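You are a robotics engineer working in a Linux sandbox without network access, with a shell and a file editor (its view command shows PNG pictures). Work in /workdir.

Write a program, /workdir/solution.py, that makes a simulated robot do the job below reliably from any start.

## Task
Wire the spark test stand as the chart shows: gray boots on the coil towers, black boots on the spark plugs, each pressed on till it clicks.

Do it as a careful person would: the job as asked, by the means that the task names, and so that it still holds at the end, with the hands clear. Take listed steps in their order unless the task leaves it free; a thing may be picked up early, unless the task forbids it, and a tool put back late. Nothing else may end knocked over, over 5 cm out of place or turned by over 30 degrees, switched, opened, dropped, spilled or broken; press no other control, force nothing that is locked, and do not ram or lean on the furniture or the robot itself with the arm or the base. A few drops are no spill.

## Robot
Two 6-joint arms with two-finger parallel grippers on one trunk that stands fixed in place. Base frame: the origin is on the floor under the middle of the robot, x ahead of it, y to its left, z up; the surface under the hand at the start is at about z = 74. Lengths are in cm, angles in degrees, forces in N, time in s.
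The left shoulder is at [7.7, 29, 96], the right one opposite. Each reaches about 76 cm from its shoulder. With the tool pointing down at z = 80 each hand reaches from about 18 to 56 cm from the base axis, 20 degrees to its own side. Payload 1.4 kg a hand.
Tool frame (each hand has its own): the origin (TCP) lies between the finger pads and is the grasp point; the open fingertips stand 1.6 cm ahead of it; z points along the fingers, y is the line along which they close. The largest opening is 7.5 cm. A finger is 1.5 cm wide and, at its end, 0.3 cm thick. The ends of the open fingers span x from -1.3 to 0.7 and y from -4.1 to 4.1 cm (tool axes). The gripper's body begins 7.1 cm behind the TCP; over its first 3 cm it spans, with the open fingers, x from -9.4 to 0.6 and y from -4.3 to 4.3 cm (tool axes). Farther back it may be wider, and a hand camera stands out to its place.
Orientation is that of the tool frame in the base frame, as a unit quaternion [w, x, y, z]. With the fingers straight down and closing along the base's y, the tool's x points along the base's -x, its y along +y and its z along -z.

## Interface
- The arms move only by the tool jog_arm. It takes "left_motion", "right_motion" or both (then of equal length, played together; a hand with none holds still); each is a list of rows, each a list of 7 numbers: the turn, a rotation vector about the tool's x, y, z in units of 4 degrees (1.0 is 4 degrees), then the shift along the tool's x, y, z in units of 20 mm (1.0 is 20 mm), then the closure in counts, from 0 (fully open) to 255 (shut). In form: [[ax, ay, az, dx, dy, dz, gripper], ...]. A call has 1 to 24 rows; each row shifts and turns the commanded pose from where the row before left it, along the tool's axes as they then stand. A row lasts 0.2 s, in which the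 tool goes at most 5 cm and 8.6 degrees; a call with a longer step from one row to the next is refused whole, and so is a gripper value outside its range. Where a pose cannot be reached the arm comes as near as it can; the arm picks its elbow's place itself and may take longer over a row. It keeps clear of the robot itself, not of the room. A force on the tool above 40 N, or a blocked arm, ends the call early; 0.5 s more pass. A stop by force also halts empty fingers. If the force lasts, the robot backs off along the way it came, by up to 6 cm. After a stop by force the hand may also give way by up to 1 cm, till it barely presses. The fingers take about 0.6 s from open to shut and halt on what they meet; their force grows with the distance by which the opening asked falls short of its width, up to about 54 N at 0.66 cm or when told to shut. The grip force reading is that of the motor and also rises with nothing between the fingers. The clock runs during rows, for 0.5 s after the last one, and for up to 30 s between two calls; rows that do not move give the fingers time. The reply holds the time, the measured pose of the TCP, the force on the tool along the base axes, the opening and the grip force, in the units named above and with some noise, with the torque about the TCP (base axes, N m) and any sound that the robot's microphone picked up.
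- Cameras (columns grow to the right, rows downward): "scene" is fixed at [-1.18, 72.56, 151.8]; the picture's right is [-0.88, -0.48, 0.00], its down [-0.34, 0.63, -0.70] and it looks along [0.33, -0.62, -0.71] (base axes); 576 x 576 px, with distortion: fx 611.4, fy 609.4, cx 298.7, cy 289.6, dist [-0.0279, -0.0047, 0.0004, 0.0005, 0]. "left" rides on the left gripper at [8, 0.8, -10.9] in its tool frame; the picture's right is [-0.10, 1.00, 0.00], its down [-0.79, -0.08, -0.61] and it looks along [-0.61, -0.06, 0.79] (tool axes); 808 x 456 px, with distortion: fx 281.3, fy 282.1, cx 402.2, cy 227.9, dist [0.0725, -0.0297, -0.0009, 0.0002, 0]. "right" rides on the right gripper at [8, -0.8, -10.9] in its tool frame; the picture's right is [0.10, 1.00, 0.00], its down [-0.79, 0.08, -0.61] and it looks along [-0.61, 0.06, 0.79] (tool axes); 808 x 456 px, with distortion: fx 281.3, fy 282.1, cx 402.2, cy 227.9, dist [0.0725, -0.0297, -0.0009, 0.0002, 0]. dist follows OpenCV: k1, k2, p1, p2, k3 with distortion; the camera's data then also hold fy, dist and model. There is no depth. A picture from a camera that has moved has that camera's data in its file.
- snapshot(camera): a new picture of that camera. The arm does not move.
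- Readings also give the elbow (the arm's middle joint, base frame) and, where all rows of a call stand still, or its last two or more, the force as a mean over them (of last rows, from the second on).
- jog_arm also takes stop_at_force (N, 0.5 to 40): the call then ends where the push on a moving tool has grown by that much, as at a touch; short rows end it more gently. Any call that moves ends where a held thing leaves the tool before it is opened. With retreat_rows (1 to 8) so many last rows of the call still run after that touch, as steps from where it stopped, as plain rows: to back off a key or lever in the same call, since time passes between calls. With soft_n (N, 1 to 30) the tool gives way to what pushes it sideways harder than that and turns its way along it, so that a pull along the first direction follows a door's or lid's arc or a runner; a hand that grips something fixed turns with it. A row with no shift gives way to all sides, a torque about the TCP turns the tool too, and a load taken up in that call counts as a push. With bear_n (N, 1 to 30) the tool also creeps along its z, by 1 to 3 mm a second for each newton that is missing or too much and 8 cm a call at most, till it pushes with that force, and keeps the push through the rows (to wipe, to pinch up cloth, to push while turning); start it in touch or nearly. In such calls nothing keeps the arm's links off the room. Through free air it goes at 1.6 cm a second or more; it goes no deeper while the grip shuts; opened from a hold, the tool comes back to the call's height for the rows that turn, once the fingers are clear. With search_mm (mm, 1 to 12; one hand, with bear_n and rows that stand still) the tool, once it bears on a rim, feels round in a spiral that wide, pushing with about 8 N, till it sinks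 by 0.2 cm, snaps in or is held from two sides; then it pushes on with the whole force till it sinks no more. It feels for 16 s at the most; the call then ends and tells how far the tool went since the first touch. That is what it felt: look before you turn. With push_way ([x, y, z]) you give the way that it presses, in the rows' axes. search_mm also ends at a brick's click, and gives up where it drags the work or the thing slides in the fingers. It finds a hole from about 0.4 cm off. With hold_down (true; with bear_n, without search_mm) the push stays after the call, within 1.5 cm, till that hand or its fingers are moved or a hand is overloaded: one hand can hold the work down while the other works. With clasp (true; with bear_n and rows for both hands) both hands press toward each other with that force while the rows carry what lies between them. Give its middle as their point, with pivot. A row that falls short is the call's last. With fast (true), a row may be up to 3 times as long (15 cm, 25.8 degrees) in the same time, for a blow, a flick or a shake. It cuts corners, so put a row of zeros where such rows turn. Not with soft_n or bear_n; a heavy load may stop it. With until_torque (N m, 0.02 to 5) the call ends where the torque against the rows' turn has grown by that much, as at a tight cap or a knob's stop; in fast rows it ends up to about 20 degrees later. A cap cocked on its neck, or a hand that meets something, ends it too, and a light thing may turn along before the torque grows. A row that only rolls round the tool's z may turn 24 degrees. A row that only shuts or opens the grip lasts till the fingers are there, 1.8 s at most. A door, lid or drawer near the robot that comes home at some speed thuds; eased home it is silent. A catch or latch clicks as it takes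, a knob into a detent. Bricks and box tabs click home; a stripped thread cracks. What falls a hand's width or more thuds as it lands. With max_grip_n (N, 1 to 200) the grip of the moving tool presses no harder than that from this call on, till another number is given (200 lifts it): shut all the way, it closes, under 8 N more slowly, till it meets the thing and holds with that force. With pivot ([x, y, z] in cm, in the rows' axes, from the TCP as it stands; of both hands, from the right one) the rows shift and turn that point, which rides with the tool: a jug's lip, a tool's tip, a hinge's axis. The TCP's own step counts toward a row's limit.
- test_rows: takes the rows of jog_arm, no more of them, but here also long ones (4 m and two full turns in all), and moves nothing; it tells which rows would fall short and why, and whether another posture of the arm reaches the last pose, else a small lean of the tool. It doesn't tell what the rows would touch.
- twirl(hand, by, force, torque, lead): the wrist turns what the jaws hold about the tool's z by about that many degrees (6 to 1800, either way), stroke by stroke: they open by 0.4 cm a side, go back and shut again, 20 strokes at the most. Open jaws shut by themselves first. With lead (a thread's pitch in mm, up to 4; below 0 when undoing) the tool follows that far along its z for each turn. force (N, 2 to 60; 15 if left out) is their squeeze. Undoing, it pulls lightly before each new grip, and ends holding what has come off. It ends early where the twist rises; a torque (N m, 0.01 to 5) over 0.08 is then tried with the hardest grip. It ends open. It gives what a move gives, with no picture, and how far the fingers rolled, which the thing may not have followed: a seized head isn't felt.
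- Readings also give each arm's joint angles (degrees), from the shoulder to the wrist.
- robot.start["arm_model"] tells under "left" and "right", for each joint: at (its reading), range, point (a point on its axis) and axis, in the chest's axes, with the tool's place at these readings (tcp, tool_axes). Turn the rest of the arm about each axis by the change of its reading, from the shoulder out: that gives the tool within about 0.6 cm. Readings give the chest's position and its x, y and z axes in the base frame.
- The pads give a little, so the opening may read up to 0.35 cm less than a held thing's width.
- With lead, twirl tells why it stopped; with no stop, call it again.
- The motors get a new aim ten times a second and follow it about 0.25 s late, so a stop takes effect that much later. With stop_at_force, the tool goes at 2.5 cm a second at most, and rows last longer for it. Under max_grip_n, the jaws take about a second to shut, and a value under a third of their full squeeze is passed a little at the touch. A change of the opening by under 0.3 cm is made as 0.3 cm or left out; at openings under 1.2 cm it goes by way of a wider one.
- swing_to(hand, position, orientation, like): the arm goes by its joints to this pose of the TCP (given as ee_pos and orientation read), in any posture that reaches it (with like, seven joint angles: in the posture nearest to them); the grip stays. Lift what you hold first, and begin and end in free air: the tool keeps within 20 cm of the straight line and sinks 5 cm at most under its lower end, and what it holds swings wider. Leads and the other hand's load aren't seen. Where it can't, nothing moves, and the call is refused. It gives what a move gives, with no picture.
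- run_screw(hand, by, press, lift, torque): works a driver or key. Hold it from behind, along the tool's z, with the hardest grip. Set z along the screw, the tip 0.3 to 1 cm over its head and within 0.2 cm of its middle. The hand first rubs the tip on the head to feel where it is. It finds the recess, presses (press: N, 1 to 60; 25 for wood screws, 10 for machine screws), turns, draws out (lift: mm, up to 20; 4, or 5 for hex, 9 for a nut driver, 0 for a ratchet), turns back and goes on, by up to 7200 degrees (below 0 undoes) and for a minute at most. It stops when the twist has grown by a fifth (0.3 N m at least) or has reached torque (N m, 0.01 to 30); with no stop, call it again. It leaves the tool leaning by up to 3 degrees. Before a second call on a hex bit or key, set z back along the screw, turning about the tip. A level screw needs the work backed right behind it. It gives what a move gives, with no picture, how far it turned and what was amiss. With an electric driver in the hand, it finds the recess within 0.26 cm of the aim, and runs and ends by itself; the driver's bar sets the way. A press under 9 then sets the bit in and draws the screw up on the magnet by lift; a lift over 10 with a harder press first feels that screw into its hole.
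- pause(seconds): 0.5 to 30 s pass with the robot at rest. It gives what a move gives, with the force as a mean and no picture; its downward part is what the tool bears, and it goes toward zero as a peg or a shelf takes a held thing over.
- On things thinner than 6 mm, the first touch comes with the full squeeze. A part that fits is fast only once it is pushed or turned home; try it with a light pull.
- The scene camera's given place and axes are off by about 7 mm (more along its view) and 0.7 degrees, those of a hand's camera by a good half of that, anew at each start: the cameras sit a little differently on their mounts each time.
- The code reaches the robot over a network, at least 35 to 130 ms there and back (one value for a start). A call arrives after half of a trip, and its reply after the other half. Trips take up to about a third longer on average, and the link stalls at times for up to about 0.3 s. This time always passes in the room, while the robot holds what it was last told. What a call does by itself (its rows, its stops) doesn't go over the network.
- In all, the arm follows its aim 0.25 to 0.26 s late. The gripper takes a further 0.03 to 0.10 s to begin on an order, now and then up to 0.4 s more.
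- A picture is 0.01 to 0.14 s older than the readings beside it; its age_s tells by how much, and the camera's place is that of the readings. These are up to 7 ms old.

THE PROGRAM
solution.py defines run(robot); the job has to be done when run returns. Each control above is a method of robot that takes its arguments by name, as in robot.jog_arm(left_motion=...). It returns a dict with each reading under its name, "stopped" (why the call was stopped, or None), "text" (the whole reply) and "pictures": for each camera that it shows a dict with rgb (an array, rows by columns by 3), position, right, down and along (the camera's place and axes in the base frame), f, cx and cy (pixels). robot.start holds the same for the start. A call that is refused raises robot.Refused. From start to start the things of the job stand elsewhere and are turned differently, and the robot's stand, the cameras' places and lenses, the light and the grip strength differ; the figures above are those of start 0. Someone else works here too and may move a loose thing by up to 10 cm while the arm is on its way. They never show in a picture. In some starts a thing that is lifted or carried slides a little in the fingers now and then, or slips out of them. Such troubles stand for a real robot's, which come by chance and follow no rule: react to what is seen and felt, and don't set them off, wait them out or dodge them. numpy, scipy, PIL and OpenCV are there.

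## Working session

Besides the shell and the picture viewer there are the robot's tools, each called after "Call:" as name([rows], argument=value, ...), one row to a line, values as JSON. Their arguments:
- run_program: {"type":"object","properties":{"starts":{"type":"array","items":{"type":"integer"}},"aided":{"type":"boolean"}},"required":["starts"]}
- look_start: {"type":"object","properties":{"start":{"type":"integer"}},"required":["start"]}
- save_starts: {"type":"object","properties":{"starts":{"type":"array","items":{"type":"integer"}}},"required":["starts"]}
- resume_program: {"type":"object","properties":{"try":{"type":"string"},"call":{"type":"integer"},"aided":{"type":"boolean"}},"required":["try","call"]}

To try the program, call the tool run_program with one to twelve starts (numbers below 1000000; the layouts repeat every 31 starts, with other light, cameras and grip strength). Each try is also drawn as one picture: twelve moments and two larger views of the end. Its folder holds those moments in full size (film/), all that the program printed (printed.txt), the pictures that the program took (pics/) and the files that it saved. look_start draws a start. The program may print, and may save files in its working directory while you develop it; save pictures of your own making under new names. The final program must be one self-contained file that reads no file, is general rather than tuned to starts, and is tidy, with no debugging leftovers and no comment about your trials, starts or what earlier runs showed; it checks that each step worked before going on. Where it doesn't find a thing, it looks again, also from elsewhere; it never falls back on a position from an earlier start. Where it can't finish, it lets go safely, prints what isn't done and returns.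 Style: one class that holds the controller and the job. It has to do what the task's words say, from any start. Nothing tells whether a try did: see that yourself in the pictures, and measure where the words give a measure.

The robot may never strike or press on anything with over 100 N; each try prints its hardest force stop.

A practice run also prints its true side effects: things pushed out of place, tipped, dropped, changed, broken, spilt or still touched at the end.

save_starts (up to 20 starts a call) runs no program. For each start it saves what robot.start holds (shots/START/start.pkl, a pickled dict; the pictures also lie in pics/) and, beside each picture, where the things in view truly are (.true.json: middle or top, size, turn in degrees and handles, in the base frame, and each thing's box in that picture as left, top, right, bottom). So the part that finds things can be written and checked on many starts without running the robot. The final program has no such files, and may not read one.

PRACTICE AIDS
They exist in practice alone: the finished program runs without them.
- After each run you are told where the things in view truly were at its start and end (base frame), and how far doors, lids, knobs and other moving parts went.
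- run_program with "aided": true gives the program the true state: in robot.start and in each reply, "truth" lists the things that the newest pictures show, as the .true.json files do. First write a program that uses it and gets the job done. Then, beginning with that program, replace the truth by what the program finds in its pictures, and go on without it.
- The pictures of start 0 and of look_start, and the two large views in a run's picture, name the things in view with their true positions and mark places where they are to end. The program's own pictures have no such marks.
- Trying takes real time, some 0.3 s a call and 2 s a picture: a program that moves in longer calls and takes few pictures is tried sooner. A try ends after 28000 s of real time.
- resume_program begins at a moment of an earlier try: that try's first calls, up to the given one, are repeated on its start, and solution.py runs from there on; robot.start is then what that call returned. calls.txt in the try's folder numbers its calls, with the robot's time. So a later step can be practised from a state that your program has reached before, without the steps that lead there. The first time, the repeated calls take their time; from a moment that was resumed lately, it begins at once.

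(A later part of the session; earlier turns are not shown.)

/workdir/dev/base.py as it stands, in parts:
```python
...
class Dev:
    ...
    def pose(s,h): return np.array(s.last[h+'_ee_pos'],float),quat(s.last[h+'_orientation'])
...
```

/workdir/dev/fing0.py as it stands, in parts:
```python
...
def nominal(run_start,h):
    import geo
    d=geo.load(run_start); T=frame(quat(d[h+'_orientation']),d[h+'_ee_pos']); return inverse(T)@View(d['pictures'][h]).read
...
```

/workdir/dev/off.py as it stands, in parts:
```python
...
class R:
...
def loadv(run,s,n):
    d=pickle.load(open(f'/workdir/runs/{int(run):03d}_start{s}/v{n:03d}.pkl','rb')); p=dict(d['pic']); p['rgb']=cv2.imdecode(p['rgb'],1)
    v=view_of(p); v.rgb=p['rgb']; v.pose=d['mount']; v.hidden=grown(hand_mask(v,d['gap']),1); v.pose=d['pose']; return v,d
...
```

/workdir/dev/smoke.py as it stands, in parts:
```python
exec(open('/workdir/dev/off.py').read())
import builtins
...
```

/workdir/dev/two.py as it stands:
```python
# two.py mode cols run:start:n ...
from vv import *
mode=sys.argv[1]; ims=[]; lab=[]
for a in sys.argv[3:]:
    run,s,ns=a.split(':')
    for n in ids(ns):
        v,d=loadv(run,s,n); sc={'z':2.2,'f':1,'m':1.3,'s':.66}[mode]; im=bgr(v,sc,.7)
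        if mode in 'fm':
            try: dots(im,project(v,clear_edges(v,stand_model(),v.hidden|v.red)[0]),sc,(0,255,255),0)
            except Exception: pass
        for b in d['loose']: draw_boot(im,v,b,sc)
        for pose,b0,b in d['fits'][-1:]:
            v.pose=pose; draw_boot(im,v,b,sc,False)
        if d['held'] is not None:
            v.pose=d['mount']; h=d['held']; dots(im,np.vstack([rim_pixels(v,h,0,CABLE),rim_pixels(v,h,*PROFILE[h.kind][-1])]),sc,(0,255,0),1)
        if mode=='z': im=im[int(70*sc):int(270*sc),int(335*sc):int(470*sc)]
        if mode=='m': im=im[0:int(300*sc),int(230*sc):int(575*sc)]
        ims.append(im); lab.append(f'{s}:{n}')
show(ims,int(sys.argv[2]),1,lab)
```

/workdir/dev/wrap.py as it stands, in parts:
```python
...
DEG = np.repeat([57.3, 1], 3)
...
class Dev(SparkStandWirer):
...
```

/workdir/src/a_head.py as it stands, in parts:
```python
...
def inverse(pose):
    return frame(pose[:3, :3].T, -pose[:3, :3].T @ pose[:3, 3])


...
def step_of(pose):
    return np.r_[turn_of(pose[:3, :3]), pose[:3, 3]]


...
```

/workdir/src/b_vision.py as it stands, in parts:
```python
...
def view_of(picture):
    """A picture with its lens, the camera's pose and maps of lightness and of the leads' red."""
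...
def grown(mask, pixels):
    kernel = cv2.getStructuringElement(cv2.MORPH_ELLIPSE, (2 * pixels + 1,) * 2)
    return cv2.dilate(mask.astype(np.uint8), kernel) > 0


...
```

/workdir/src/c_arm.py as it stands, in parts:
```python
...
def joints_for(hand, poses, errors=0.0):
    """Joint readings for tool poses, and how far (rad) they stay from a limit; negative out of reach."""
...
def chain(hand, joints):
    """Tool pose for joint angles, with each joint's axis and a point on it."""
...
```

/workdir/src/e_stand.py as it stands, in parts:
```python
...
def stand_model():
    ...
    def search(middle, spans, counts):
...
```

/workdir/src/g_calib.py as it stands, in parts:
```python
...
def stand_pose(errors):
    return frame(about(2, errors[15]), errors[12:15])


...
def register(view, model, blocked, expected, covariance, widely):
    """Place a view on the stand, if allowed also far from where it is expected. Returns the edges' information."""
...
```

```bash
cd /workdir && python dev/lg.py 026 87 0-14 - | cut -c1-150; cd dev; python - <<'E'
import cv2,numpy as np
a=[cv2.imread(f'/workdir/runs/026_start84/film/{n}') for n in ('03_81s.png','04_111s.png','11_582s.png')]
print(a[0].shape)
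import os
fs=sorted(os.listdir('/workdir/runs/026_start87/film')); print(fs)
b=[cv2.imread(f'/workdir/runs/026_start87/film/{n}') for n in (fs[2],fs[3],fs[11])]
def crop(i):
    h,w=i.shape[:2]; return cv2.resize(i[int(h*.35):int(h*.85),int(w*.05):int(w*.65)],(480,400),interpolation=cv2.INTER_CUBIC)
cv2.imwrite('z.png',np.vstack([np.hstack([crop(i) for i in a]),np.hstack([crop(i) for i in b])]))
E
```

```text
== op 0 D->D c10 t17 real 23
# LEAD look 8 g[-7.42 29.74 0.86] yaw-92 up-1 m1.04 wing 1 ends 2 others 3
== op 1 D->3 c56 t86 real 173
# BLACK look 16 b[-2.26 9.82 2.94] yaw13 up2 m0.86
# DRAW b[-2.26 9.82 2.94] yaw13 up2 m0.86 (-2.5, 0, 0)
# PINCH look 17
# NOTE c68 look 17 the fingers missed the cable
== op 2 D->3 c71 t112 real 230
# BLACK look 19 b[-1.38 10.28 0.68] yaw9 up-4 m0.72
# DRAW b[-1.38 10.28 0.68] yaw9 up-4 m0.72 (-4, 0, 0)
# PINCH look 20
# NOTE c82 look 20 the fingers missed the cable
!! call 99 None ['heard: pop']
# LAY (1,)
== op 3 D->D c108 t169 real 357
# LEAD look 26 g[4 24.09 0.58] yaw-49 up-1 m1.03 wing 1 ends 2 others 4
# PINCHPLAN cost 0.74 [-2.07 38.6 1.66] y-28 l0 p-0
# PINCH look 27
!! call 121 stopped in row 3 (left hand): the force on the tool changed by as much as was asked; the commanded pose now lies on the row's line, as far
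!! swing 130
# LEAD look 31 g[14.05 13.15 0.72] yaw-98 up6 m1.03 wing 1 ends 2 others 4
# PINCHPLAN cost 0.77 [16.63 26.97 1.66] y2 l0 p-0
# PINCH look 32
# LEAD look 36 g[2.41 30.82 0.64] yaw-44 up1 m1.04 wing 1 ends 2 others 4
== op 4 D->3 c192 t311 real 589
# BLACK look 44 b[-2.25 13.18 2.06] yaw38 up-10 m0.91
# DRAW b[-2.25 13.18 2.06] yaw38 up-10 m0.91 (-1, 4, 0)
# PINCH look 45
# NOTE c203 look 45 the fingers missed the cable
== op 5 D->3 c206 t337 real 636
# BLACK look 47 b[-2.5 13.37 2.45] yaw45 up-9 m0.93
# DRAW b[-2.5 13.37 2.45] yaw45 up-9 m0.93 (-2.5, 0, 0)
# PINCH look 48
# BLACK look 50 b[-5.25 14.42 3.05] yaw59 up-1 m0.79
# DRAW b[-5.25 14.42 3.05] yaw59 up-1 m0.79 (-2.5, 0, 0)
# PINCH look 51
# NOTE c233 look 51 the fingers missed the cable
!! call 253 None ['heard: pop']
# LAY (1,)
== op 6 D->D c261 t428 real 861
# LEAD look 57 g[-7.01 22.09 0.63] yaw-90 up-1 m1.04 wing 1 ends 2 others 4
== op 7 D->3 c304 t494 real 1014
# BLACK look 65 b[-2.65 13.19 2.24] yaw40 up-9 m1.01
# DRAW b[-2.65 13.19 2.24] yaw40 up-9 m1.01 (-2.5, 0, 0)
# PINCH look 66
# BLACK look 68 b[-5 13.92 2.88] yaw57 up-8 m0.95
# DRAW b[-5 13.92 2.88] yaw57 up-8 m0.95 (-2.5, 0, 0)
# PINCH look 69
# BLACK look 71 b[-7.73 13.79 2.51] yaw67 up-7 m0.90
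== op 8 E->E c373 t604 real 1267
# LEAD look 81 g[-10 -19.11 1.15] yaw84 up-2 m1.02 wing -1 ends 2 others 3
== op 9 E->4 c417 t679 real 1424
# BLACK look 89 b[-2.53 -14.68 2.45] yaw-46 up-6 m0.92
# DRAW b[-2.53 -14.68 2.45] yaw-46 up-6 m0.92 (-2.5, 0, 0)
# PINCH look 90
# NOTE c428 look 90 the fingers missed the cable
== op 10 E->4 c431 t707 real 1497
# BLACK look 92 b[-2.65 -14.96 2.59] yaw-47 up-5 m0.94
# DRAW b[-2.65 -14.96 2.59] yaw-47 up-5 m0.94 (-2.5, 0, 0)
# PINCH look 93
# NOTE c442 look 93 the fingers missed the cable
!! call 459 None ['heard: pop']
# LAY (-1,)
== op 11 E->E c467 t768 real 1638
# LEAD look 99 g[1.13 -25.34 0.97] yaw66 up0 m1.04 wing -1 ends 2 others 3
== op 12 E->4 c512 t840 real 1772
# BLACK look 107 b[-3.07 -9 0.86] yaw-15 up-1 m1.02
# DRAW b[-3.07 -9 0.86] yaw-15 up-1 m1.02 (-2.5, 0, 0)
# PINCH look 108
# BLACK look 110 b[-3.07 -10.75 1.03] yaw-25 up-0 m1.04
# DRAW b[-3.07 -10.75 1.03] yaw-25 up-0 m1.04 (-2.5, 0, 0)
# PINCH look 111
!! call 539 stopped in row 2 (right hand): the force on the tool changed by as much as was asked; the commanded pose now lies on the row's line, as fa
!! swing 548
# BLACK look 113 b[-4.16 -12.11 0.84] yaw-34 up-1 m1.04
== op 13 F->F c590 t951 real 1950
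# LEAD look 123 g[7.44 -38.29 0.91] yaw66 up2 m0.99 wing -1 ends 2 others 2
== op 14 F->5 c635 t1016 real 2079
# BLACK look 131 b[-2.3 -19.24 1.57] yaw-43 up-13 m1.02
# DRAW b[-2.3 -19.24 1.57] yaw-43 up-13 m1.02 (-2.5, 0, 0)
# PINCH look 132
# NOTE c646 look 132 the fingers missed the cable
== end 1039.8 2133.7715640068054
(400, 640, 3)
['00_0s.png', '01_45s.png', '02_80s.png', '03_120s.png', '04_169s.png', '05_242s.png', '06_345s.png', '07_478s.png', '08_663s.png', '09_775s.png', '10_908s.png', '11_1040s.png']
```

View /workdir/dev/z.png

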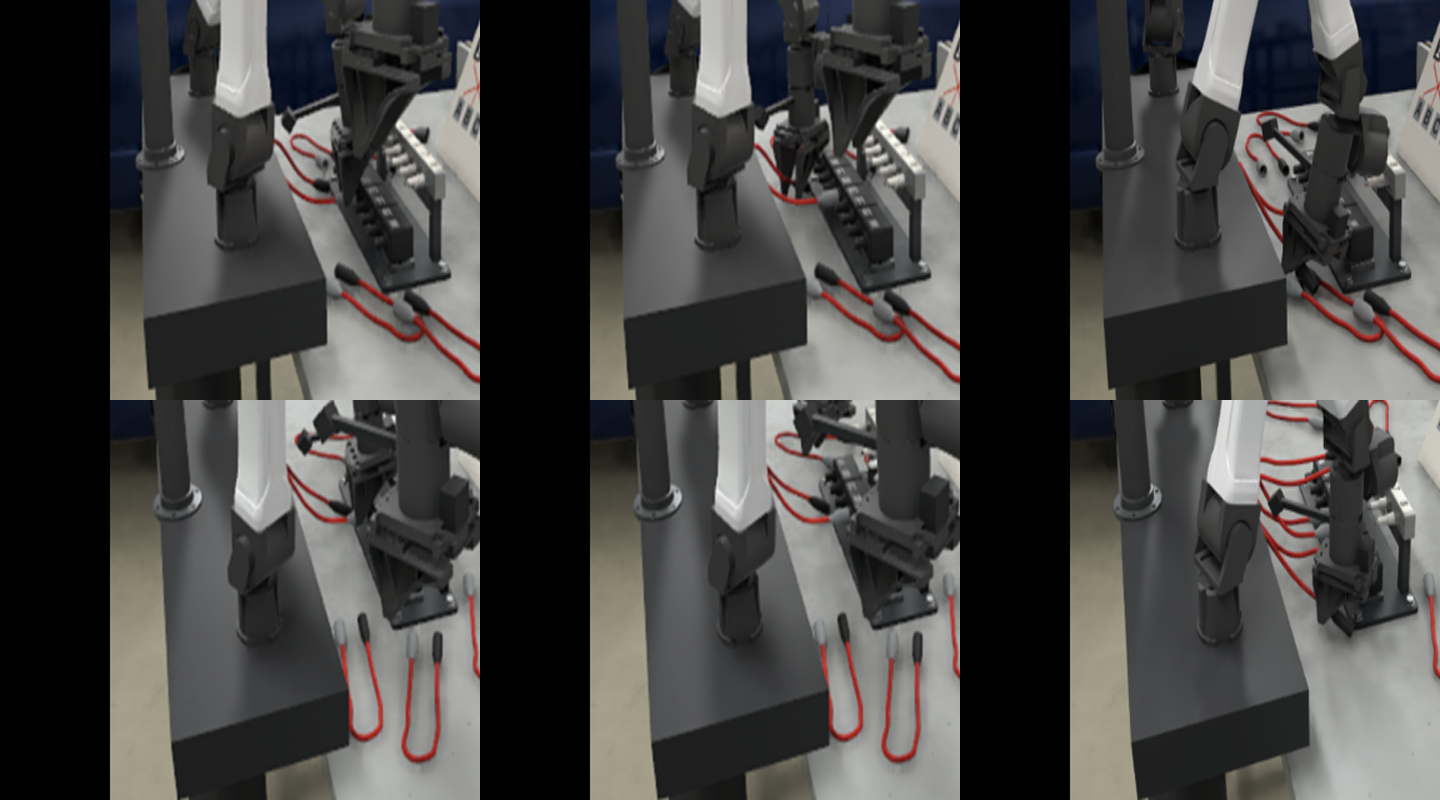

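```bash
cd /workdir && python dev/lg.py 026 43 0-17 v | cut -c1-170; echo; python dev/lg.py 026 73 0-30 - | cut -c1-130
```

```text
== op 0 D->D c10 t19 real 24
# LEAD look 8 g[-5.54 13.97 0.93] yaw-118 up-1 m1.01 wing 1 ends 2 others 4
   seen D g[-0.42 2 3.78] yaw-0 up-1 m1.04 mouth [1.68 -0.01 -0.02]
== op 1 D->3 c58 t93 real 158
# BLACK look 16 b[-4.86 10.64 0.94] yaw37 up-2 m0.82
   seen 3 b[4.99 6.06 10.32] yaw-0 up-1 m0.96 mouth [1.67 0.06 -0.07]
== op 2 E->E c93 t137 real 235
# LEAD look 26 g[-10.71 -23.25 1.13] yaw90 up-1 m1.04 wing -1 ends 2 others 3
   seen E g[-0.45 -2.01 4.06] yaw-0 up5 m1.04 mouth [1.64 -0.02 0.48]
== op 3 E->4 c141 t214 real 367
# BLACK look 34 b[-3.08 -9.78 0.88] yaw-18 up-0 m1.04
   seen 4 b[5.57 2 10.34] yaw0 up-1 m1.04 mouth [2.25 0.01 -0.04]
== op 4 F->F c184 t270 real 463
# LEAD look 44 g[0.28 -29.15 0.85] yaw82 up0 m1.04 wing -1 ends 2 others 2
   seen F g[-0.52 -5.99 3.79] yaw-1 up0 m1.04 mouth [1.57 -0.02 0.04]
== op 5 F->5 c232 t341 real 574
# BLACK look 52 b[-3.1 -14.05 0.95] yaw-21 up-1 m1.04
!! call 247 stopped in row 3 (right hand): the held thing left the tool; the commanded pose is now the measured one ['stopped in row 3 (right hand): t
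# NOTE c247 look 55 the arm was stopped on its way
== op 6 F->5 c250 t370 real 609
!! swing 252
# BLACK look 57 b[-2.27 -15.05 1.65] yaw-25 up5 m1.02
# DRAW b[-2.27 -15.05 1.65] yaw-25 up5 m1.02 (-2.5, 0, 0)
# PINCH look 58
# BLACK look 60 b[-3.42 -16.17 0.95] yaw-32 up-0 m1.04
   seen 5 b[5.01 -2.03 10.34] yaw1 up-0 m0.95 mouth [1.7 0.01 -0.02]
== op 7 G->G c307 t453 real 744
# LEAD look 70 g[9.84 -24.37 0.69] yaw115 up4 m1.04 wing -1 ends 2 others 1
# PINCHPLAN cost 1.07 [15.13 -37.11 1.66] y-67 l0 p-0
# LAY (-1, -0.0)
# LEAD look 77 g[-2.92 -25.88 0.72] yaw91 up-0 m1.04 wing -1 ends 2 others 1
   seen G g[-0.38 -9.98 3.73] yaw-0 up-1 m1.04 mouth [1.72 0.01 -0.08]
== op 8 G->6 c376 t574 real 959
# BLACK look 85 b[-3.05 -18.53 0.83] yaw-22 up-1 m1.04
   seen 6 b[5.01 -6.06 10.33] yaw2 up-0 m1.04 mouth [1.7 0.01 -0.04]
== op 9 H->H c414 t623 real 1057
# LEAD look 95 g[24.38 -26.71 0.48] yaw84 up2 m1.04 wing -1 ends 2 others 0
# PINCHPLAN cost 1.44 [22.12 -40.02 1.87] y77 l-10 p-0
# PINCH look 96
# LEAD look 100 g[18.43 -32.36 0.66] yaw102 up3 m1.04 wing 1 ends 1 others 1
# PINCHPLAN cost 1.43 [20.45 -43.85 1.87] y-80 l10 p-0
# LAY (-1, -1.3)
# LEAD look 107 g[6.57 -39.45 0.8] yaw40 up1 m1.02 wing 1 ends 1 others 1
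# PINCHPLAN cost 1.26 [-2.92 -47.25 1.66] y36 l0 p-0
# LAY (-1, -1.3)
# LEAD look 114 g[19.91 -33.29 0.65] yaw99 up3 m1.04 wing -1 ends 2 others 0
# NOTE c492 look 115 the boot isn't where it was seen
== op 10 H->H c498 t782 real 1300
# LEAD look 119 g[19.95 -33.32 0.59] yaw99 up3 m1.04 wing -1 ends 2 others 1
# PINCHPLAN cost 1.37 [19.2 -47.58 1.82] y-63 l-0 p24
# NOTE c508 look 120 the boot isn't where it was seen
== op 11 H->H c512 t810 real 1333
# LEAD look 124 g[19.92 -33.35 0.61] yaw100 up4 m1.04 wing -1 ends 2 others 1
# PINCHPLAN cost 1.40 [21.6 -46.99 1.87] y100 l-10 p0
# PINCH look 125
# LEAD look 129 g[6.24 -33.28 0.92] yaw108 up3 m1.04 wing -1 ends 2 others 1
   seen H g[-0.4 -14 3.75] yaw-0 up-1 m1.04 mouth [1.7 -0.01 -0.04]
== op 12 G->8 c579 t911 real 1501
   seen 6 b[4.97 -6.09 10.34] yaw2 up-0 m1.04 mouth [1.65 -0 -0.02]
   seen 6 b[4.85 -6.05 10.45] yaw2 up1 m1.04 mouth [1.53 0.02 0.16]
   seen 8 b[5.61 -13.95 10.35] yaw0 up0 m1.02 mouth [2.29 0.06 0.01]
== op 13 F->7 c620 t956 real 1586
   seen 5 b[4.97 -2.02 10.33] yaw1 up-1 m1.04 mouth [1.66 0.03 -0.05]
   seen 5 b[4.86 -2.01 10.46] yaw1 up1 m1.04 mouth [1.54 0.03 0.17]
   seen 7 b[5.57 -10 10.36] yaw0 up-0 m1.00 mouth [2.26 0.01 -0.01]
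== op 14 D->6 c661 t1000 real 1661
   seen 3 b[5.1 6.36 10.37] yaw0 up-0 m-1.25 mouth [1.78 0.37 0]
# NOTE c663 look 146 the boot has come off 3
!! call 665 None ["right hand out of reach, approached as far as the arm can: row 2 (row 2: the arm can't take that pose from this posture; short by 0
== op 15 D->6 c668 t1009 real 1670
!! swing 671
# NOTE c683 look 152 the black boot wasn't found
== op 16 D->6 c686 t1062 real 1745
# NOTE c698 look 158 the black boot wasn't found
== op 17 D->6 c700 t1103 real 1804
# NOTE c712 look 164 the black boot wasn't found
== end 1134.6 1856.6489007472992

== op 0 D->D c10 t20 real 24
# LEAD look 8 g[-12.28 15.77 0.94] yaw-64 up0 m1.04 wing 1 ends 2 others 3
== op 1 D->3 c53 t83 real 144
# BLACK look 16 b[-3.06 10.67 0.95] yaw23 up-0 m1.04
== op 2 E->E c91 t127 real 224
# LEAD look 26 g[15.63 -19.2 1.12] yaw98 up3 m1.04 wing -1 ends 2 others 3
!! call 118 None ["right hand out of reach, approached as far as the arm can: row 1 (row 1: the arm would meet the robot's body; s
== op 3 E->4 c139 t204 real 354
!! swing 141
# BLACK look 34 b[-3.16 -11.03 0.7] yaw-26 up-2 m1.00
# DRAW b[-3.16 -11.03 0.7] yaw-26 up-2 m1.00 (-2.5, 0, 0)
# PINCH look 35
# BLACK look 37 b[-3.85 -11.62 0.81] yaw-33 up-2 m1.04
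== op 4 F->F c198 t289 real 485
# LEAD look 47 g[-11.24 -26.05 1.08] yaw126 up-1 m1.04 wing -1 ends 2 others 2
== op 5 F->5 c248 t361 real 605
# BLACK look 56 b[-3.06 -13.89 1.1] yaw-16 up1 m1.04
== op 6 G->G c288 t415 real 696
# LEAD look 66 g[7.28 -22.79 0.89] yaw111 up2 m1.00 wing 1 ends 2 others 1
# PINCHPLAN cost 0.59 [11.6 -36.18 1.78] y108 l0 p-0
# LAY (-1, -1.3)
# LEAD look 73 g[9.58 -33.64 1.01] yaw32 up0 m1.03 wing -1 ends 2 others 1
== op 7 G->6 c360 t530 real 927
# BLACK look 81 b[-2.99 -15.6 0.93] yaw-6 up0 m1.02
== op 8 H->H c399 t582 real 1023
# LEAD look 91 g[22.57 -25.9 0.75] yaw106 up2 m1.04 wing -1 ends 2 others 0
# PINCHPLAN cost 1.40 [25.64 -39.61 2.02] y-78 l20 p-0
# PINCH look 92
# NOTE c417 look 92 the fingers missed the cable
== op 9 H->H c420 t620 real 1072
# LEAD look 96 g[22.49 -25.93 0.76] yaw109 up3 m1.04 wing -1 ends 2 others 0
# PINCHPLAN cost 1.45 [26.35 -37.43 2.02] y-75 l20 p-0
# PINCH look 97
# NOTE c439 look 97 the fingers missed the cable
== op 10 H->H c442 t658 real 1121
# LEAD look 101 g[22.46 -25.8 0.72] yaw109 up3 m1.04 wing -1 ends 2 others 0
# PINCHPLAN cost 1.65 [30.07 -41.18 2] y56 l-10 p36
# PINCH look 102
# LEAD look 106 g[20.76 -32.37 0.55] yaw107 up3 m1.01 wing -1 ends 1 others 1
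# PINCHPLAN cost 1.38 [23.2 -42.82 1.98] y-71 l10 p12
# PINCH look 107
# LEAD look 111 g[19.48 -35.92 0.72] yaw92 up1 m1.04 wing -1 ends 2 others 0
# PINCHPLAN cost 0.91 [19.71 -49.07 1.66] y-84 l0 p-0
# LAY (-1, -0.0)
# LEAD look 118 g[-3.19 -25.6 0.96] yaw92 up-1 m1.04 wing -1 ends 2 others 0
== op 11 G->8 c553 t835 real 1409
== op 12 F->7 c595 t883 real 1503
!! call 706 stopped in row 3 (left hand): the arm was blocked; the commanded pose is now the measured one ['stopped in row 3 (left
# NOTE c789 look 141 the boot wouldn't go on
== op 13 F->7 c792 t1079 real 1942
!! swing 795
== op 14 D->6 c837 t1125 real 2022
== op 15 H->5 c878 t1166 real 2104
# BLACK look 153 b[-1.25 -21.15 0.72] yaw-13 up-1 m1.04
# DRAW b[-1.25 -21.15 0.72] yaw-13 up-1 m1.04 (-4, 0, 0)
# PINCH look 154
# BLACK look 156 b[-2.87 -24.41 0.87] yaw-29 up-1 m1.04
== op 16 C->C c945 t1266 real 2304
# LEAD look 167 g[0.82 25.06 1.04] yaw-93 up1 m1.04 wing 1 ends 2 others 2
# PINCHPLAN cost 1.01 [6.13 38.01 1.77] y86 l0 p12
# LAY (1, 0.0)
# LEAD look 174 g[-2.4 21.78 0.88] yaw-69 up-1 m1.03 wing 1 ends 2 others 2
== op 17 C->3 c1013 t1378 real 2494
# BLACK look 182 b[-3.07 14.36 0.83] yaw23 up-1 m1.04
# DRAW b[-3.07 14.36 0.83] yaw23 up-1 m1.04 (-2.5, 0, 0)
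# PINCH look 183
!! call 1024 stopped in row 1 (left hand): the force on the tool passed its limit at 40 N (the readings are from after the stop); 
!! swing 1031
# BLACK look 185 b[-2.02 15.09 1.54] yaw24 up4 m1.01
# DRAW b[-2.02 15.09 1.54] yaw24 up4 m1.01 (-4, 0, 0)
# PINCH look 186
# BLACK look 188 b[-4.6 16.88 0.88] yaw38 up-1 m1.04
!! call 1061 stopped in row 5 (left hand): the held thing left the tool; the commanded pose is now the measured one ['heard: thud'
# NOTE c1061 look 191 the arm was stopped on its way
== op 18 C->3 c1064 t1467 real 2612
!! swing 1066
# BLACK look 193 b[-2.99 17.06 0.84] yaw32 up-1 m1.04
== op 19 B->B c1103 t1516 real 2703
# LEAD look 203 g[10.74 24.76 0.97] yaw-94 up0 m1.04 wing 1 ends 2 others 1
# PINCHPLAN cost 1.15 [12.22 39.69 1.82] y58 l0 p24
# LAY (1, 0.0)
# LEAD look 210 g[-0.35 22.3 0.95] yaw-65 up2 m1.04 wing 1 ends 2 others 1
== op 20 B->2 c1174 t1626 real 2932
# BLACK look 218 b[-2.66 19.13 0.85] yaw26 up-1 m1.04
== op 21 A->A c1216 t1677 real 3039
# LEAD look 228 g[19.81 20.4 0.9] yaw-94 up-0 m0.98 wing 1 ends 2 others 0
# PINCHPLAN cost 1.39 [20.7 35.36 2] y65 l-10 p36
# LAY (1, 0.0)
# LEAD look 235 g[-0.14 25.85 0.87] yaw-67 up0 m1.04 wing 1 ends 2 others 0
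== op 22 C->1 c1282 t1769 real 3245
== op 23 A->3 c1323 t1811 real 3339
# BLACK look 248 b[-2.87 23.36 0.84] yaw27 up-1 m1.04
== op 24 inspect look 255
# INSPECT 1:2.14 2:2.21 3:2.30 4:2.22 5:2.25 6:2.16 7:2.13 8:2.20 A:1.68 B:1.72 C:1.72 D:1.70 E:1.56 F:1.75 G:1.73 H:1.76
== end 1877.8 3473.5467648506165
```

```bash
cd /workdir && python dev/lg.py 026 43 14 ltrpq | cut -c1-200; python dev/lg.py 026 43 1 hv | cut -c1-200;  cd dev; python two.py m 3 26:43:146,115,120,55,54,53
```

```text
== op 14 D->6 c661 t1000 real 1661
   plan b[4.99 6 10.35] yaw0 up0 m0.00 -> right cost 0.01 grip [2.9 -0.07 0.61] y-0 l7 p17 cpu 0.4
   travel c662 t1003 r [5.31 5.32 15.92] y-0 l7 p17 err [-0.23 0.04 -0.64] q [45 69 17 84 97 48.]
   look 146 c663 r share 0.00 at [5.08 5.36 15.28] y-0 l6 p16 corr [0 0 0.] [0 0 0.] gap 2.94 cpu 1.4
# NOTE c663 look 146 the boot has come off 3
!! call 665 None ["right hand out of reach, approached as far as the arm can: row 2 (row 2: the arm can't take that pose from this posture; short by 0
   reach c665 [4.68 5.29 18.38] y-0 l7 p17 [0.82 0.56 -1.13] F [-2.6, -2.9, 1.2]
   reach c668 [5.5 5.85 20.25] y0 l8 p18 [-0.74 -0.83 -0.21] [-1.09 -1.09 -1.23] [-0.94 -0.9 -0.53] F [0.8, 0.8, -2.0]
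== op 1 D->3 c58 t93 real 158
# BLACK look 16 b[-4.86 10.64 0.94] yaw37 up-2 m0.82
   held moved 0.13 grip [2.87 0.05 1.03] y-1 l0 p12 mouth [4.83 6.24 13.38]
   held moved 0.01 grip [2.89 0.06 1.03] y-1 l0 p12 mouth [5.16 5.92 10.33]
   seen 3 b[4.99 6.06 10.32] yaw-0 up-1 m0.96 mouth [1.67 0.06 -0.07]
```

View /workdir/dev/z.png

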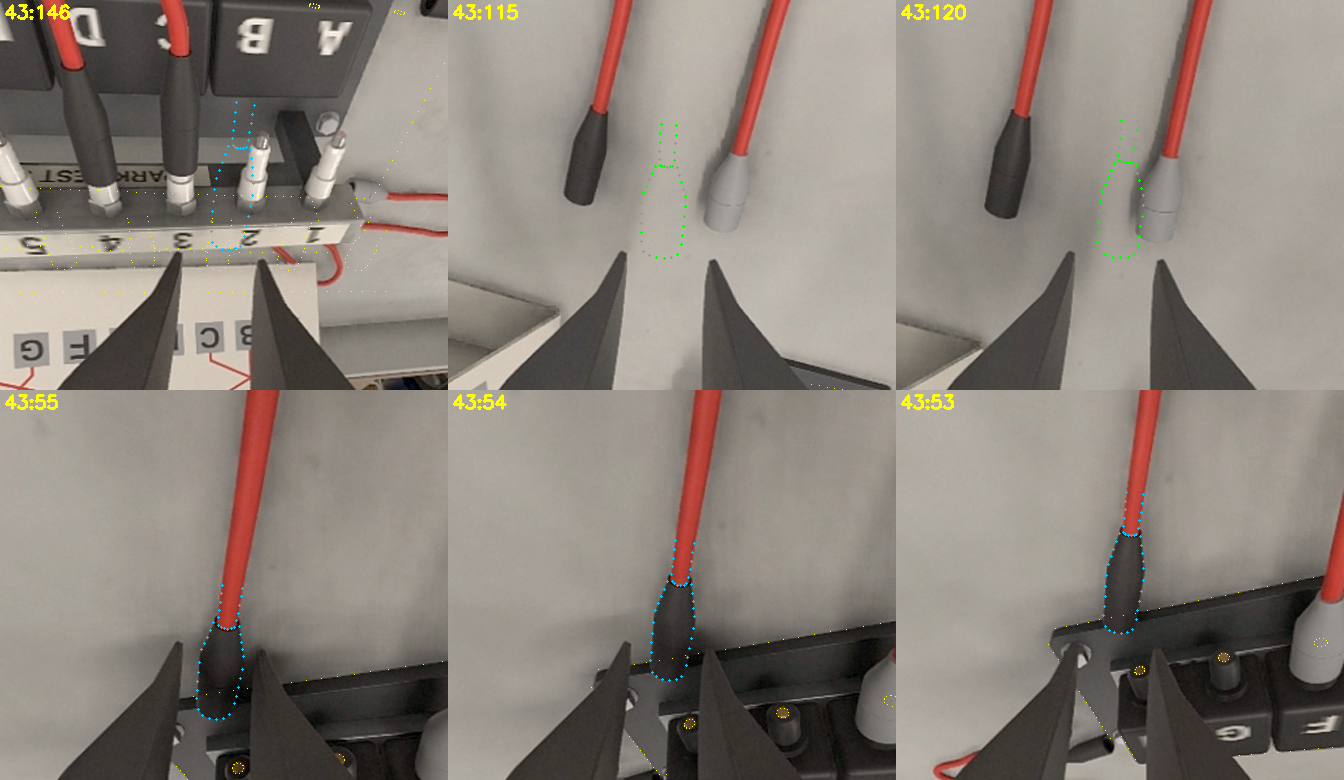

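```bash
cd /workdir && cat src/e_stand.py | sed -n 45,109p; cat src/g_calib.py src/c_arm.py; grep -n "def register" -A48 src/*.py | grep -c .
```

```text
    aims = np.array([(x, y, 0) for x in np.arange(-3, 15, 2.0) for y in np.linspace(-23, 23, 17)]
                    + [(x, y, 11.6) for x in (11.3, 12.2) for y in np.linspace(-15, 15, 16)])

    def search(middle, spans, counts):
        local_eye = about(2, -middle[2]) @ (eye - [middle[0], middle[1], TABLE])
        rays = unit(aims - local_eye)
        reach, shades = cast(model, local_eye, rays)
        points = local_eye + rays * np.minimum(reach, -local_eye[2] / rays[:, 2])[:, None]
        trials = middle + np.array(list(itertools.product(*(np.linspace(-s, s, n) for s, n in zip(spans, counts)))))
        placed = points @ about(2, -trials[:, 2]) + np.c_[trials[:, :2], np.full(len(trials), TABLE)][:, None]
        score, share = correlation(view, level, blocked, project(view, placed), shades)
        score *= np.minimum(share / 0.6, 1)
        return score.max(), tuple(trials[score.argmax()])

    _, best = max(search(np.array([39.0, y, 0.0]), (15, 12, 0.3), (25, 21, 7)) for y in (-25, 0, 25))
    match, best = search(np.array(best), (2.5, 2.5, 0.1), (11, 11, 9))
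    return frame(about(2, best[2]), [best[0], best[1], TABLE]), match


def home_in(view, model, blocked, covariance):
    """Bring a view that may be far off near to the stand by its shades; returns their correlation."""
    eye, random = view.pose[:3, 3], np.random.default_rng(0)
    aims = random.uniform([-3, -23, 0], [15, 23, 0], (700, 3))
    aims[:250] = random.uniform([6, -18, 10], [13, 18, 11.6], (250, 3))
    aims = aims[~flagged(blocked, project(view, aims))]
    if len(aims) < 60:
        return 0.0
    rays = unit(aims - eye)
    reach, shades = cast(model, eye, rays)
    reach = np.minimum(reach, -eye[2] / np.minimum(rays[:, 2], -1e-3))
    near = reach < np.linalg.norm(aims - eye, axis=1) + 22
    local, shades = apply(inverse(view.pose), eye + rays * reach[:, None])[near], shades[near]
    level = cv2.GaussianBlur(np.log(view.light + 15), (0, 0), 2)
    stiffness, mean, spread = np.linalg.inv(covariance), np.zeros(6), covariance
    for count in (900, 400, 300, 300):
        steps = random.multivariate_normal(mean, spread, count)
        steps[0] = mean
        moved = (local - steps[:, None, 3:]) @ Rotation.from_rotvec(steps[:, :3]).as_matrix()
        score, share = correlation(view, level, blocked, to_pixels(view, moved), shades)
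        merit = score * np.minimum(share / 0.7, 1) - 0.003 * ((steps @ stiffness) * steps).sum(1)
        best = np.argsort(-merit)[:24]
        mean, spread = steps[best[:8]].mean(axis=0), 1.3 * np.cov(steps[best].T) + 0.005 * covariance
    view.pose = view.pose @ nudge(steps[best[0]])
    return float(score[best[0]])


def on_chart(aside, up):
    """Points of the chart's face in its frame, whose origin is at the middle of its foot."""
    return np.stack(np.broadcast_arrays(up * np.sin(CHART_TILT), aside, up * np.cos(CHART_TILT)), axis=-1).reshape(-1, 3)


def find_chart(views):
    """The chart's pose behind the stand, by its two rows of squares, and how well they match."""
    aside, up = np.meshgrid(np.arange(-20.6, 20.7, 1.212), (3, 7.3, 9.3, 11.5, 15.8, 17.7, 19.7))
    in_square = (np.abs(aside % 4.85 - 2.425) < 1.7) & (np.abs(aside) < 19)
    shades = np.select([in_square & (abs(up - 8.3) < 2), in_square & (up > 17)], [0.5, 0.3], 0.8).ravel()
    levels, best = [cv2.GaussianBlur(np.log(view.light + 15), (0, 0), 2) for view in views], np.array([30.0, 0, 0])
    for spans, counts in (((5, 12, 0.2), (11, 31, 11)), ((1.5, 5.6, 0.04), (9, 37, 7))):
        trials = best + np.array(list(itertools.product(*(np.linspace(-s, s, n) for s, n in zip(spans, counts)))))
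        placed = on_chart(aside, up) @ about(2, -trials[:, 2]) + trials[:, None] * [1, 1, 0]
        scores, shares = np.stack([correlation(view, level, view.hidden, project(view, placed), shades)
                                   for view, level in zip(views, levels)], axis=1)
        match = (scores * shares).sum(axis=0) / np.maximum(shares.sum(axis=0), 0.5)
        best = trials[match.argmax()]
    return frame(about(2, best[2]), best * [1, 1, 0]), match.max()


# ------------------------------------------------------------- calibration
# The unknowns: each arm's six joint errors, then the stand's place and yaw in the base frame.

ERROR_SPREAD = np.r_[np.tile(np.radians([1.8, 0.6, 0.7, 2.5, 2.0, 2.2]), 2), 30, 30, 0.1, 0.2]
ERROR_MEAN = np.r_[np.zeros(12), 39, 0, TABLE, 0]
UNMODELLED = np.diag(np.repeat([np.radians(0.3), 0.17], 3) ** 2)


def stand_pose(errors):
    return frame(about(2, errors[15]), errors[12:15])


def joint_errors(errors, hand):
    return errors[:6] if hand == "left" else errors[6:12]


def camera_pose(errors, hand, joints, mount):
    """A hand camera's pose in the stand's frame, and how it moves in its own axes with the unknowns."""
    tool, spins, points = chain(hand, joints + joint_errors(errors, hand))
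    pose, jacobian = tool @ mount, np.zeros((16, 6))
    joint_errors(jacobian, hand)[:] = np.hstack([spins, np.cross(spins, pose[:3, 3] - points)])
    jacobian[12:15, 3:] = -np.eye(3)
    jacobian[15] = -np.r_[Z, np.cross(Z, pose[:3, 3] - errors[12:15])]
    return inverse(stand_pose(errors)) @ pose, np.kron(np.eye(2), pose[:3, :3].T) @ jacobian.T


def calibrate(errors, sightings):
    """The unknowns that explain the cameras' sightings of the stand, outliers aside, and their covariance."""
    prior = np.diag(ERROR_SPREAD ** -2.0)
    for tolerance in (300, 100, 30, 15, 15):
        information, pull = prior.copy(), prior @ (ERROR_MEAN - errors)
        for seen in sightings:
            pose, jacobian = camera_pose(errors, seen.hand, seen.joints, seen.mount)
            miss = step_of(inverse(pose) @ seen.pose)
            weighted = jacobian.T @ seen.weight / (1 + miss @ seen.weight @ miss / tolerance)
            information, pull = information + weighted @ jacobian, pull + weighted @ miss
        errors = errors + np.linalg.solve(information, pull)
    return errors, np.linalg.inv(information)


def register(view, model, blocked, expected, covariance, widely):
    """Place a view on the stand, if allowed also far from where it is expected. Returns the edges' information."""
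    reach = np.linalg.norm(expected[:3, 3] - [5, np.clip(expected[1, 3], -15, 15), 5])
    doubt = view.focal[0] * np.sqrt(np.trace(covariance[:2, :2]) + np.trace(covariance[3:5, 3:5]) / reach ** 2)
    results = []
    for spread in [covariance] * int(doubt < 9) + [covariance + 25 * UNMODELLED] * int(widely or doubt >= 9):
        view.pose, starts = expected, [expected]
        if spread is not covariance:
            if home_in(view, model, blocked, spread) < 0.5:
                break
            starts = [frame(origin=shift * Y) @ view.pose for shift in (0, 4, -4)]
        for view.pose in starts:
            share, count, information = track(view, model, blocked, 10, expected, spread)
            if share > 0.55 and count >= 30:
                results.append((share, view.pose, information))
        if results and max(result[0] for result in results) > 0.7:
            break
    view.share, view.pose, information = max(results, key=lambda result: result[0], default=(0, expected, None))
    return information


# --------------------------------------------------------------- kinematics

HANDS = {"left": 1, "right": -1}
DOWN = np.diag([-1.0, 1.0, -1.0])
BASE = np.array([6.0, 30.0, 96.0])
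WRIST = np.array([-4.42, 0.0, -16.62])
SHOULDER, UPPER_ARM, FOREARM, LINK, CROOK = 2.0, 26.4, 25.22, 7.4, np.radians(13.76)
STIFFNESS = 100 * np.array([400, 600, 600, 24, 15, 10.0])  # N cm per rad
LIMITS = np.radians([[-148, 173], [-88, 118], [2, 175], [-88, 88], [2, 178], [-118, 118]])


def about(axis, angles):
    """Rotation matrices about a coordinate axis (0, 1 or 2), for any array of angles."""
    angles = np.asarray(angles, float)
    i, j = (axis + 1) % 3, (axis + 2) % 3
    matrices = np.zeros(angles.shape + (3, 3))
    matrices[..., axis, axis] = 1
    matrices[..., i, i] = matrices[..., j, j] = np.cos(angles)
    matrices[..., j, i], matrices[..., i, j] = np.sin(angles), -np.sin(angles)
    return matrices


def attitude(yaw=0.0, pitch=0.0, roll=0.0):
    """Tool axes: fingers down, tipped ahead by pitch, leant about the heading by roll (degrees)."""
    return about(2, np.radians(yaw)) @ about(0, np.radians(roll)) @ about(1, -np.radians(pitch)) @ DOWN


def mirrored(hand, poses):
    """The right arm is the mirror image of the left one."""
    flip = np.array([1, HANDS[hand], 1, 1])
    return poses * flip * flip[:, None]


def joints_for(hand, poses, errors=0.0):
    """Joint readings for tool poses, and how far (rad) they stay from a limit; negative out of reach."""
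    poses = mirrored(hand, poses)
    wrist = poses[..., :3, 3] + poses[..., :3, :3] @ WRIST - BASE
    azimuth = np.arctan2(wrist[..., 1], wrist[..., 0])
    local = about(2, -azimuth) @ poses[..., :3, :3] @ DOWN
    dip = np.arctan2(local[..., 0, 2], local[..., 2, 2])
    out = np.hypot(wrist[..., 0], wrist[..., 1]) - SHOULDER + LINK * np.sin(dip)
    up = wrist[..., 2] + LINK * np.cos(dip)
    cosine = (out ** 2 + up ** 2 - UPPER_ARM ** 2 - FOREARM ** 2) / (2 * UPPER_ARM * FOREARM)
    bend = np.arccos(np.clip(cosine, -1, 1))
    lift = np.arctan2(out, up) - np.arctan2(FOREARM * np.sin(bend), UPPER_ARM + FOREARM * np.cos(bend))
    joints = np.stack([-azimuth, lift, bend + CROOK, np.pi + dip - lift - bend - CROOK,
                       np.arccos(np.clip(local[..., 1, 2], -1, 1)),
                       np.arctan2(local[..., 1, 0], local[..., 1, 1])], axis=-1) - errors
    room = np.minimum(joints - LIMITS[:, 0], LIMITS[:, 1] - joints).min(axis=-1)
    return joints, np.minimum(room, 3 * (0.97 - cosine))


def chain(hand, joints):
    """Tool pose for joint angles, with each joint's axis and a point on it."""
    heading = about(2, -joints[0])
    slopes = np.cumsum(joints[1:4]) - [0, CROOK, 0]
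    links = np.array([UPPER_ARM, FOREARM, LINK])[:, None] * np.stack([np.sin(slopes), 0 * slopes, np.cos(slopes)], 1)
    knees = BASE + np.cumsum(np.vstack([SHOULDER * X, links]), axis=0) @ heading.T
    dipped = heading @ about(1, slopes[2] - np.pi)
    leant = dipped @ about(0, joints[4] - np.pi / 2)
    axes = leant @ about(2, joints[5]) @ DOWN
    flip = np.array([1, HANDS[hand], 1])
    spins = np.array([-Z, heading[:, 1], heading[:, 1], heading[:, 1], dipped[:, 0], leant[:, 2]])
    return (mirrored(hand, frame(axes, knees[3] - axes @ WRIST)), spins * flip * HANDS[hand],
            np.vstack([BASE, knees, knees[3]]) * flip)


def yielding(hand, joints, point, force):
    """How far the soft joints must be commanded beyond their angles to exert a force at a point."""
    _, spins, origins = chain(hand, joints)
    return np.cross(spins, point - origins) @ force / STIFFNESS


def joint_path(hand, stops, stride):
    """Joint angles from stop to stop, in steps that shift the tool by a stride at most."""
    path = []
    for start, end in zip(stops, stops[1:]):
        poses = [chain(hand, joints)[0] for joints in np.linspace(start, end, 9)]
        turns, shifts = 8 * np.linalg.norm([step_of(inverse(a) @ b).reshape(2, 3) for a, b in zip(poses, poses[1:])],
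                                           axis=2).max(axis=0)
        path += list(np.linspace(start, end, int(max(shifts / stride, turns / 0.12, abs(end - start).max() / 0.11)) + 2)[1:])
    return path
19
```

```bash
cd /workdir && grep -n "def register" src/*.py; python - <<'E'
import re
for run,s in ((26,43),(26,73)):
    q=None; out=[]
    for l in open(f'runs/{run:03d}_start{s}/log.txt'):
        if l.startswith('    travel'): q=re.search(r'q (\[.*\])',l)[1]
        m=re.match(r'    look (\d+) c\d+ (\w) share (\S+) at (\[.*?\]).*corr \[(.*?)\] \[(.*?)\]',l)
        if m:
            c=[float(x) for x in m[5].split()]; 
            if max(map(abs,c))>0.6 or (0<=float(m[3])<0.5): out.append(re.sub(' +',' ',f"{m[1]}{m[2]} sh{m[3]} {m[4]} corr {c} [{m[6]}] {q}"))
    print(s,len(out)); print('\n'.join(out[:28]))
E
```

```text
src/g_calib.py:43:def register(view, model, blocked, expected, covariance, widely):
43 13
1l sh0.87 [-0.41 19.24 17.58] corr [-0.84, -1.46, -0.05] [-0.68 -3.08 0.99] [14. 17. 99. 64. 90. -6.]
3r sh0.76 [ 1.86 -20.06 17.73] corr [1.49, 0.72, 0.04] [ 1.04 -5.09 3.43] [22. 27. 85. 68. 90. 2.]
47r sh0.00 [ 0.56 -29.06 1.83] corr [0.0, 0.0, 0.0] [0. 0. 0.] [ 10. 23. 117. 42. 81. -69.]
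73r sh0.00 [ 10.05 -24.41 1.87] corr [0.0, 0.0, 0.0] [0. 0. 0.] [ 8. 45. 81. 58. 90. 76.]
101r sh0.00 [ 18.21 -31.99 6.9 ] corr [0.0, 0.0, 0.0] [0. 0. 0.] [ 7. 61. 52. 73. 90. -91.]
102r sh0.00 [ 18.6 -32.23 4.2 ] corr [0.0, 0.0, 0.0] [0. 0. 0.] [ 7. 61. 52. 73. 90. -91.]
103r sh0.00 [ 18.72 -32.16 1.91] corr [0.0, 0.0, 0.0] [0. 0. 0.] [ 7. 61. 52. 73. 90. -91.]
115r sh0.00 [ 19.6 -33.45 6.26] corr [0.0, 0.0, 0.0] [0. 0. 0.] [ 2. 72. 30. 85. 81. -93.]
120r sh0.00 [ 19.64 -32.61 6.37] corr [0.0, 0.0, 0.0] [0. 0. 0.] [ 6. 70. 35. 81. 90. -89.]
121r sh0.00 [ -5.11 -25.47 15.51] corr [0.0, 0.0, 0.0] [0. 0. 0.] [ 25. 10. 113. 63. 89. -62.]
125r sh0.00 [ 21.68 -46.61 5.75] corr [0.0, 0.0, 0.0] [0. 0. 0.] [ -10. 62. 53. 61. 86. -106.]
132r sh0.00 [ 6.26 -32.95 2. ] corr [0.0, 0.0, 0.0] [0. 0. 0.] [ 1. 34. 99. 56. 78. -104.]
146r sh0.00 [ 5.08 5.36 15.28] corr [0.0, 0.0, 0.0] [0. 0. 0.] [45. 69. 17. 84. 97. 48.]
73 18
1l sh0.93 [-0.94 19.72 17.54] corr [-1.15, -0.96, 0.01] [ 0.73 -0.47 1.08] [-27. 24. 91. 66. 90. -46.]
3r sh0.00 [ -2.65 -21.53 17.09] corr [0.0, 0.0, 0.0] [0. 0. 0.] [53. 48. 52. 72. 95. 32.]
4r sh0.00 [ -2.65 -21.53 17.09] corr [0.0, 0.0, 0.0] [0. 0. 0.] [53. 48. 52. 72. 95. 32.]
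92r sh0.00 [ 25.79 -39.5 6.45] corr [0.0, 0.0, 0.0] [0. 0. 0.] [15. 60. 58. 40. 90. 92.]
97r sh0.00 [ 26.27 -37.34 6.09] corr [0.0, 0.0, 0.0] [0. 0. 0.] [17. 65. 48. 45. 89. 91.]
107r sh0.00 [ 23.16 -42.84 6.04] corr [0.0, 0.0, 0.0] [0. 0. 0.] [ 16. 61. 51. 53. 100. 86.]
112r sh0.00 [ 19.56 -35.39 6.74] corr [0.0, 0.0, 0.0] [0. 0. 0.] [ 21. 70. 33. 73. 89. 109.]
113r sh0.00 [ 19.87 -35.9 4. ] corr [0.0, 0.0, 0.0] [0. 0. 0.] [ 21. 70. 33. 73. 89. 109.]
114r sh0.00 [ 19.76 -36.38 1.86] corr [0.0, 0.0, 0.0] [0. 0. 0.] [ 21. 70. 33. 73. 89. 109.]
170l sh0.00 [ 0.66 23.91 1.81] corr [0.0, 0.0, 0.0] [0. 0. 0.] [-42. 41. 89. 50. 90. 46.]
204l sh0.00 [10.8 24.36 7.2 ] corr [0.0, 0.0, 0.0] [0. 0. 0.] [-35. 65. 43. 75. 86. 51.]
205l sh0.00 [10.75 23.88 4.18] corr [0.0, 0.0, 0.0] [0. 0. 0.] [-35. 65. 43. 75. 86. 51.]
206l sh0.00 [10.78 24.08 1.99] corr [0.0, 0.0, 0.0] [0. 0. 0.] [-35. 65. 43. 75. 86. 51.]
212l sh0.00 [-0.42 22.19 4.05] corr [0.0, 0.0, 0.0] [0. 0. 0.] [ -38. 32. 102. 50. 71. -104.]
213l sh0.00 [-0.53 22.24 1.82] corr [0.0, 0.0, 0.0] [0. 0. 0.] [ -38. 32. 102. 50. 71. -104.]
236l sh0.00 [-0.38 26.51 6.93] corr [0.0, 0.0, 0.0] [0. 0. 0.] [ -40. 36. 96. 53. 77. -107.]
237l sh0.00 [-0.26 26.12 4.15] corr [0.0, 0.0, 0.0] [0. 0. 0.] [ -40. 36. 96. 53. 77. -107.]
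238l sh0.00 [-0.39 26.07 2.06] corr [0.0, 0.0, 0.0] [0. 0. 0.] [ -40. 36. 96. 53. 77. -107.]
```

```bash
cd /workdir/dev && cat off.py | head -50; grep -n "^66[0-5]\b" ../runs/026_start43/calls.txt | cut -c1-300 | head; ls ../runs/026_start43 | grep -v "^v\|^ck\|^leads"
```

```text
# offline harness: ideal arm
import pickle,sys,os,time
os.makedirs('/tmp/mock',exist_ok=True); os.chdir('/tmp/mock'); open('log.txt','w')
exec(open('/workdir/solution.py').read())
def W(*a): print(*a)
class R:
    class Refused(Exception): pass
    def __init__(s):
        s.start=pickle.load(open('/workdir/shots/0/start.pkl','rb')); s.r=dict(s.start); s.n=0; s.truth=None
    def jog_arm(s,**k):
        for h in HANDS:
            if h+'_motion' in k:
                T=frame(Rotation.from_quat(np.roll(s.r[h+'_orientation'],-1)).as_matrix(),s.r[h+'_ee_pos'])
                for row in k[h+'_motion']:
                    assert np.linalg.norm(row[:3])*4<8.6 and np.linalg.norm(row[3:6])*2<5,row
                    T=T@nudge(np.array(row[:6])*np.repeat([np.radians(4),2],3))
                s.r=dict(s.r); s.r[h+'_orientation']=np.roll(Rotation.from_matrix(T[:3,:3]).as_quat(),1); s.r[h+'_ee_pos']=T[:3,3]; s.r[h+'_finger_gap']=max(7.5*(1-row[6]/255),1.8); s.r['stopped']=None; s.r['text']='t:'
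        return s.r
def loadv(run,s,n):
    d=pickle.load(open(f'/workdir/runs/{int(run):03d}_start{s}/v{n:03d}.pkl','rb')); p=dict(d['pic']); p['rgb']=cv2.imdecode(p['rgb'],1)
    v=view_of(p); v.rgb=p['rgb']; v.pose=d['mount']; v.hidden=grown(hand_mask(v,d['gap']),1); v.pose=d['pose']; return v,d
def state(run,s,n):
    "state at the leads file of look n"
    L=pickle.load(open(f'/workdir/runs/{run:03d}_start{s}/leads{n:03d}.pkl','rb')); V=[loadv(run,s,k) for k in L['shots']]; e=V[-1][1]
    d=Dev(R()); d.errors=e['errors']; d.hand=e['hand']; d.depths=e['depths']; d.loose=L['loose']; d.offset={h:joint_errors(d.errors,h).copy() for h in HANDS}
    d.chart=chart_balls(find_chart([v for v,_ in V])[0]); return d,[l for l in [L['best']]+L['lying'] if l]
660:660 1000.0 s jog_arm
661:661 1000.2 s snapshot
662:662 1003.4 s jog_arm
663:663 1003.5 s snapshot
664:664 1004.5 s jog_arm
665:665 1005.5 s jog_arm
calls.txt
film
film.png
log.txt
pics
printed.txt
solution.py
```

```bash
cd /workdir/dev && cat > t1.py <<'E'
exec(open('/workdir/dev/off.py').read())
for n in (145,146,147,148):
    v,d=loadv(26,43,n); print(n,d['hand'],np.degrees(d['errors'][:12]).round(1),d['errors'][12:], 'exp',d['expected'][:3,3], 'pose',d['pose'][:3,3], 'age',d['pic'].get('age_s'))
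v,d=loadv(26,43,146); exp=d['pose'].copy()
blocked=grown(v.hidden|v.red,3)
for k in (1,4,16):
    cov=np.diag(np.repeat([np.radians(.5),.3],3)**2)*k
    t=time.time(); i=register(v,stand_model(),blocked,exp,cov,True); print(k,v.share,step_of(inverse(exp)@v.pose)*DEG,(v.pose-exp)[:3,3],time.time()-t)
    if i is not None:
        tool=stand_pose(d['errors'])@v.pose@inverse(d['mount']); print(np.degrees(joints_for('right',tool)[0]), np.degrees(joints_for('right',stand_pose(d['errors'])@exp@inverse(d['mount']))[0]))
p=d['pic']; raw=view_of(dict(p,rgb=v.rgb)).pose
r=R(); dd=Dev(r); T=raw@inverse(dd.nominal['right']); print(np.degrees(joints_for('right',T)[0]), step_of(inverse(T)@chain('right',joints_for('right',T)[0])[0])*DEG, T[:3,3])
E
python t1.py
```

```text
145 right [-0.1  0.3 -0.3 -3.4  0.4  1.6  0.7  0.4 -0.4 -5.1  0.7 -3.4] [37.88  3.92 73.83  0.01] exp [ -4.65 -10.49  24.05] pose [ -4.44 -10.46  24.05] age 0.032
146 right [-0.1  0.3 -0.3 -3.4  0.4  1.6  0.7  0.4 -0.4 -5.1  0.7 -3.4] [37.88  3.92 73.83  0.01] exp [-5.71  4.04 23.38] pose [-5.72  4.   23.69] age 0.024
147 left [-0.1  0.2 -0.2 -3.4  0.4  1.7  0.8  0.4 -0.4 -5.1  0.7 -3.4] [37.85  3.94 73.83  0.02] exp [-11.35   8.86  22.52] pose [-11.34   8.73  22.56] age 0.049
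148 left [-0.1  0.2 -0.2 -3.4  0.4  1.7  0.8  0.4 -0.4 -5.1  0.7 -3.4] [37.86  3.94 73.83  0.01] exp [-7.56 17.98 22.76] pose [-7.49 17.93 22.81] age 0.032
1 0 [0. 0. 0. 0. 0. 0.] [0. 0. 0.] 0.324460506439209
4 0 [0. 0. 0. 0. 0. 0.] [0. 0. 0.] 0.28528428077697754
16 0 [0. 0. 0. 0. 0. 0.] [0. 0. 0.] 0.28730010986328125
[45.17 65.9  21.66 81.95 96.55 48.32] [-0. -0. -0.  0. -0.  0.] [41.57  7.74 89.39]
```

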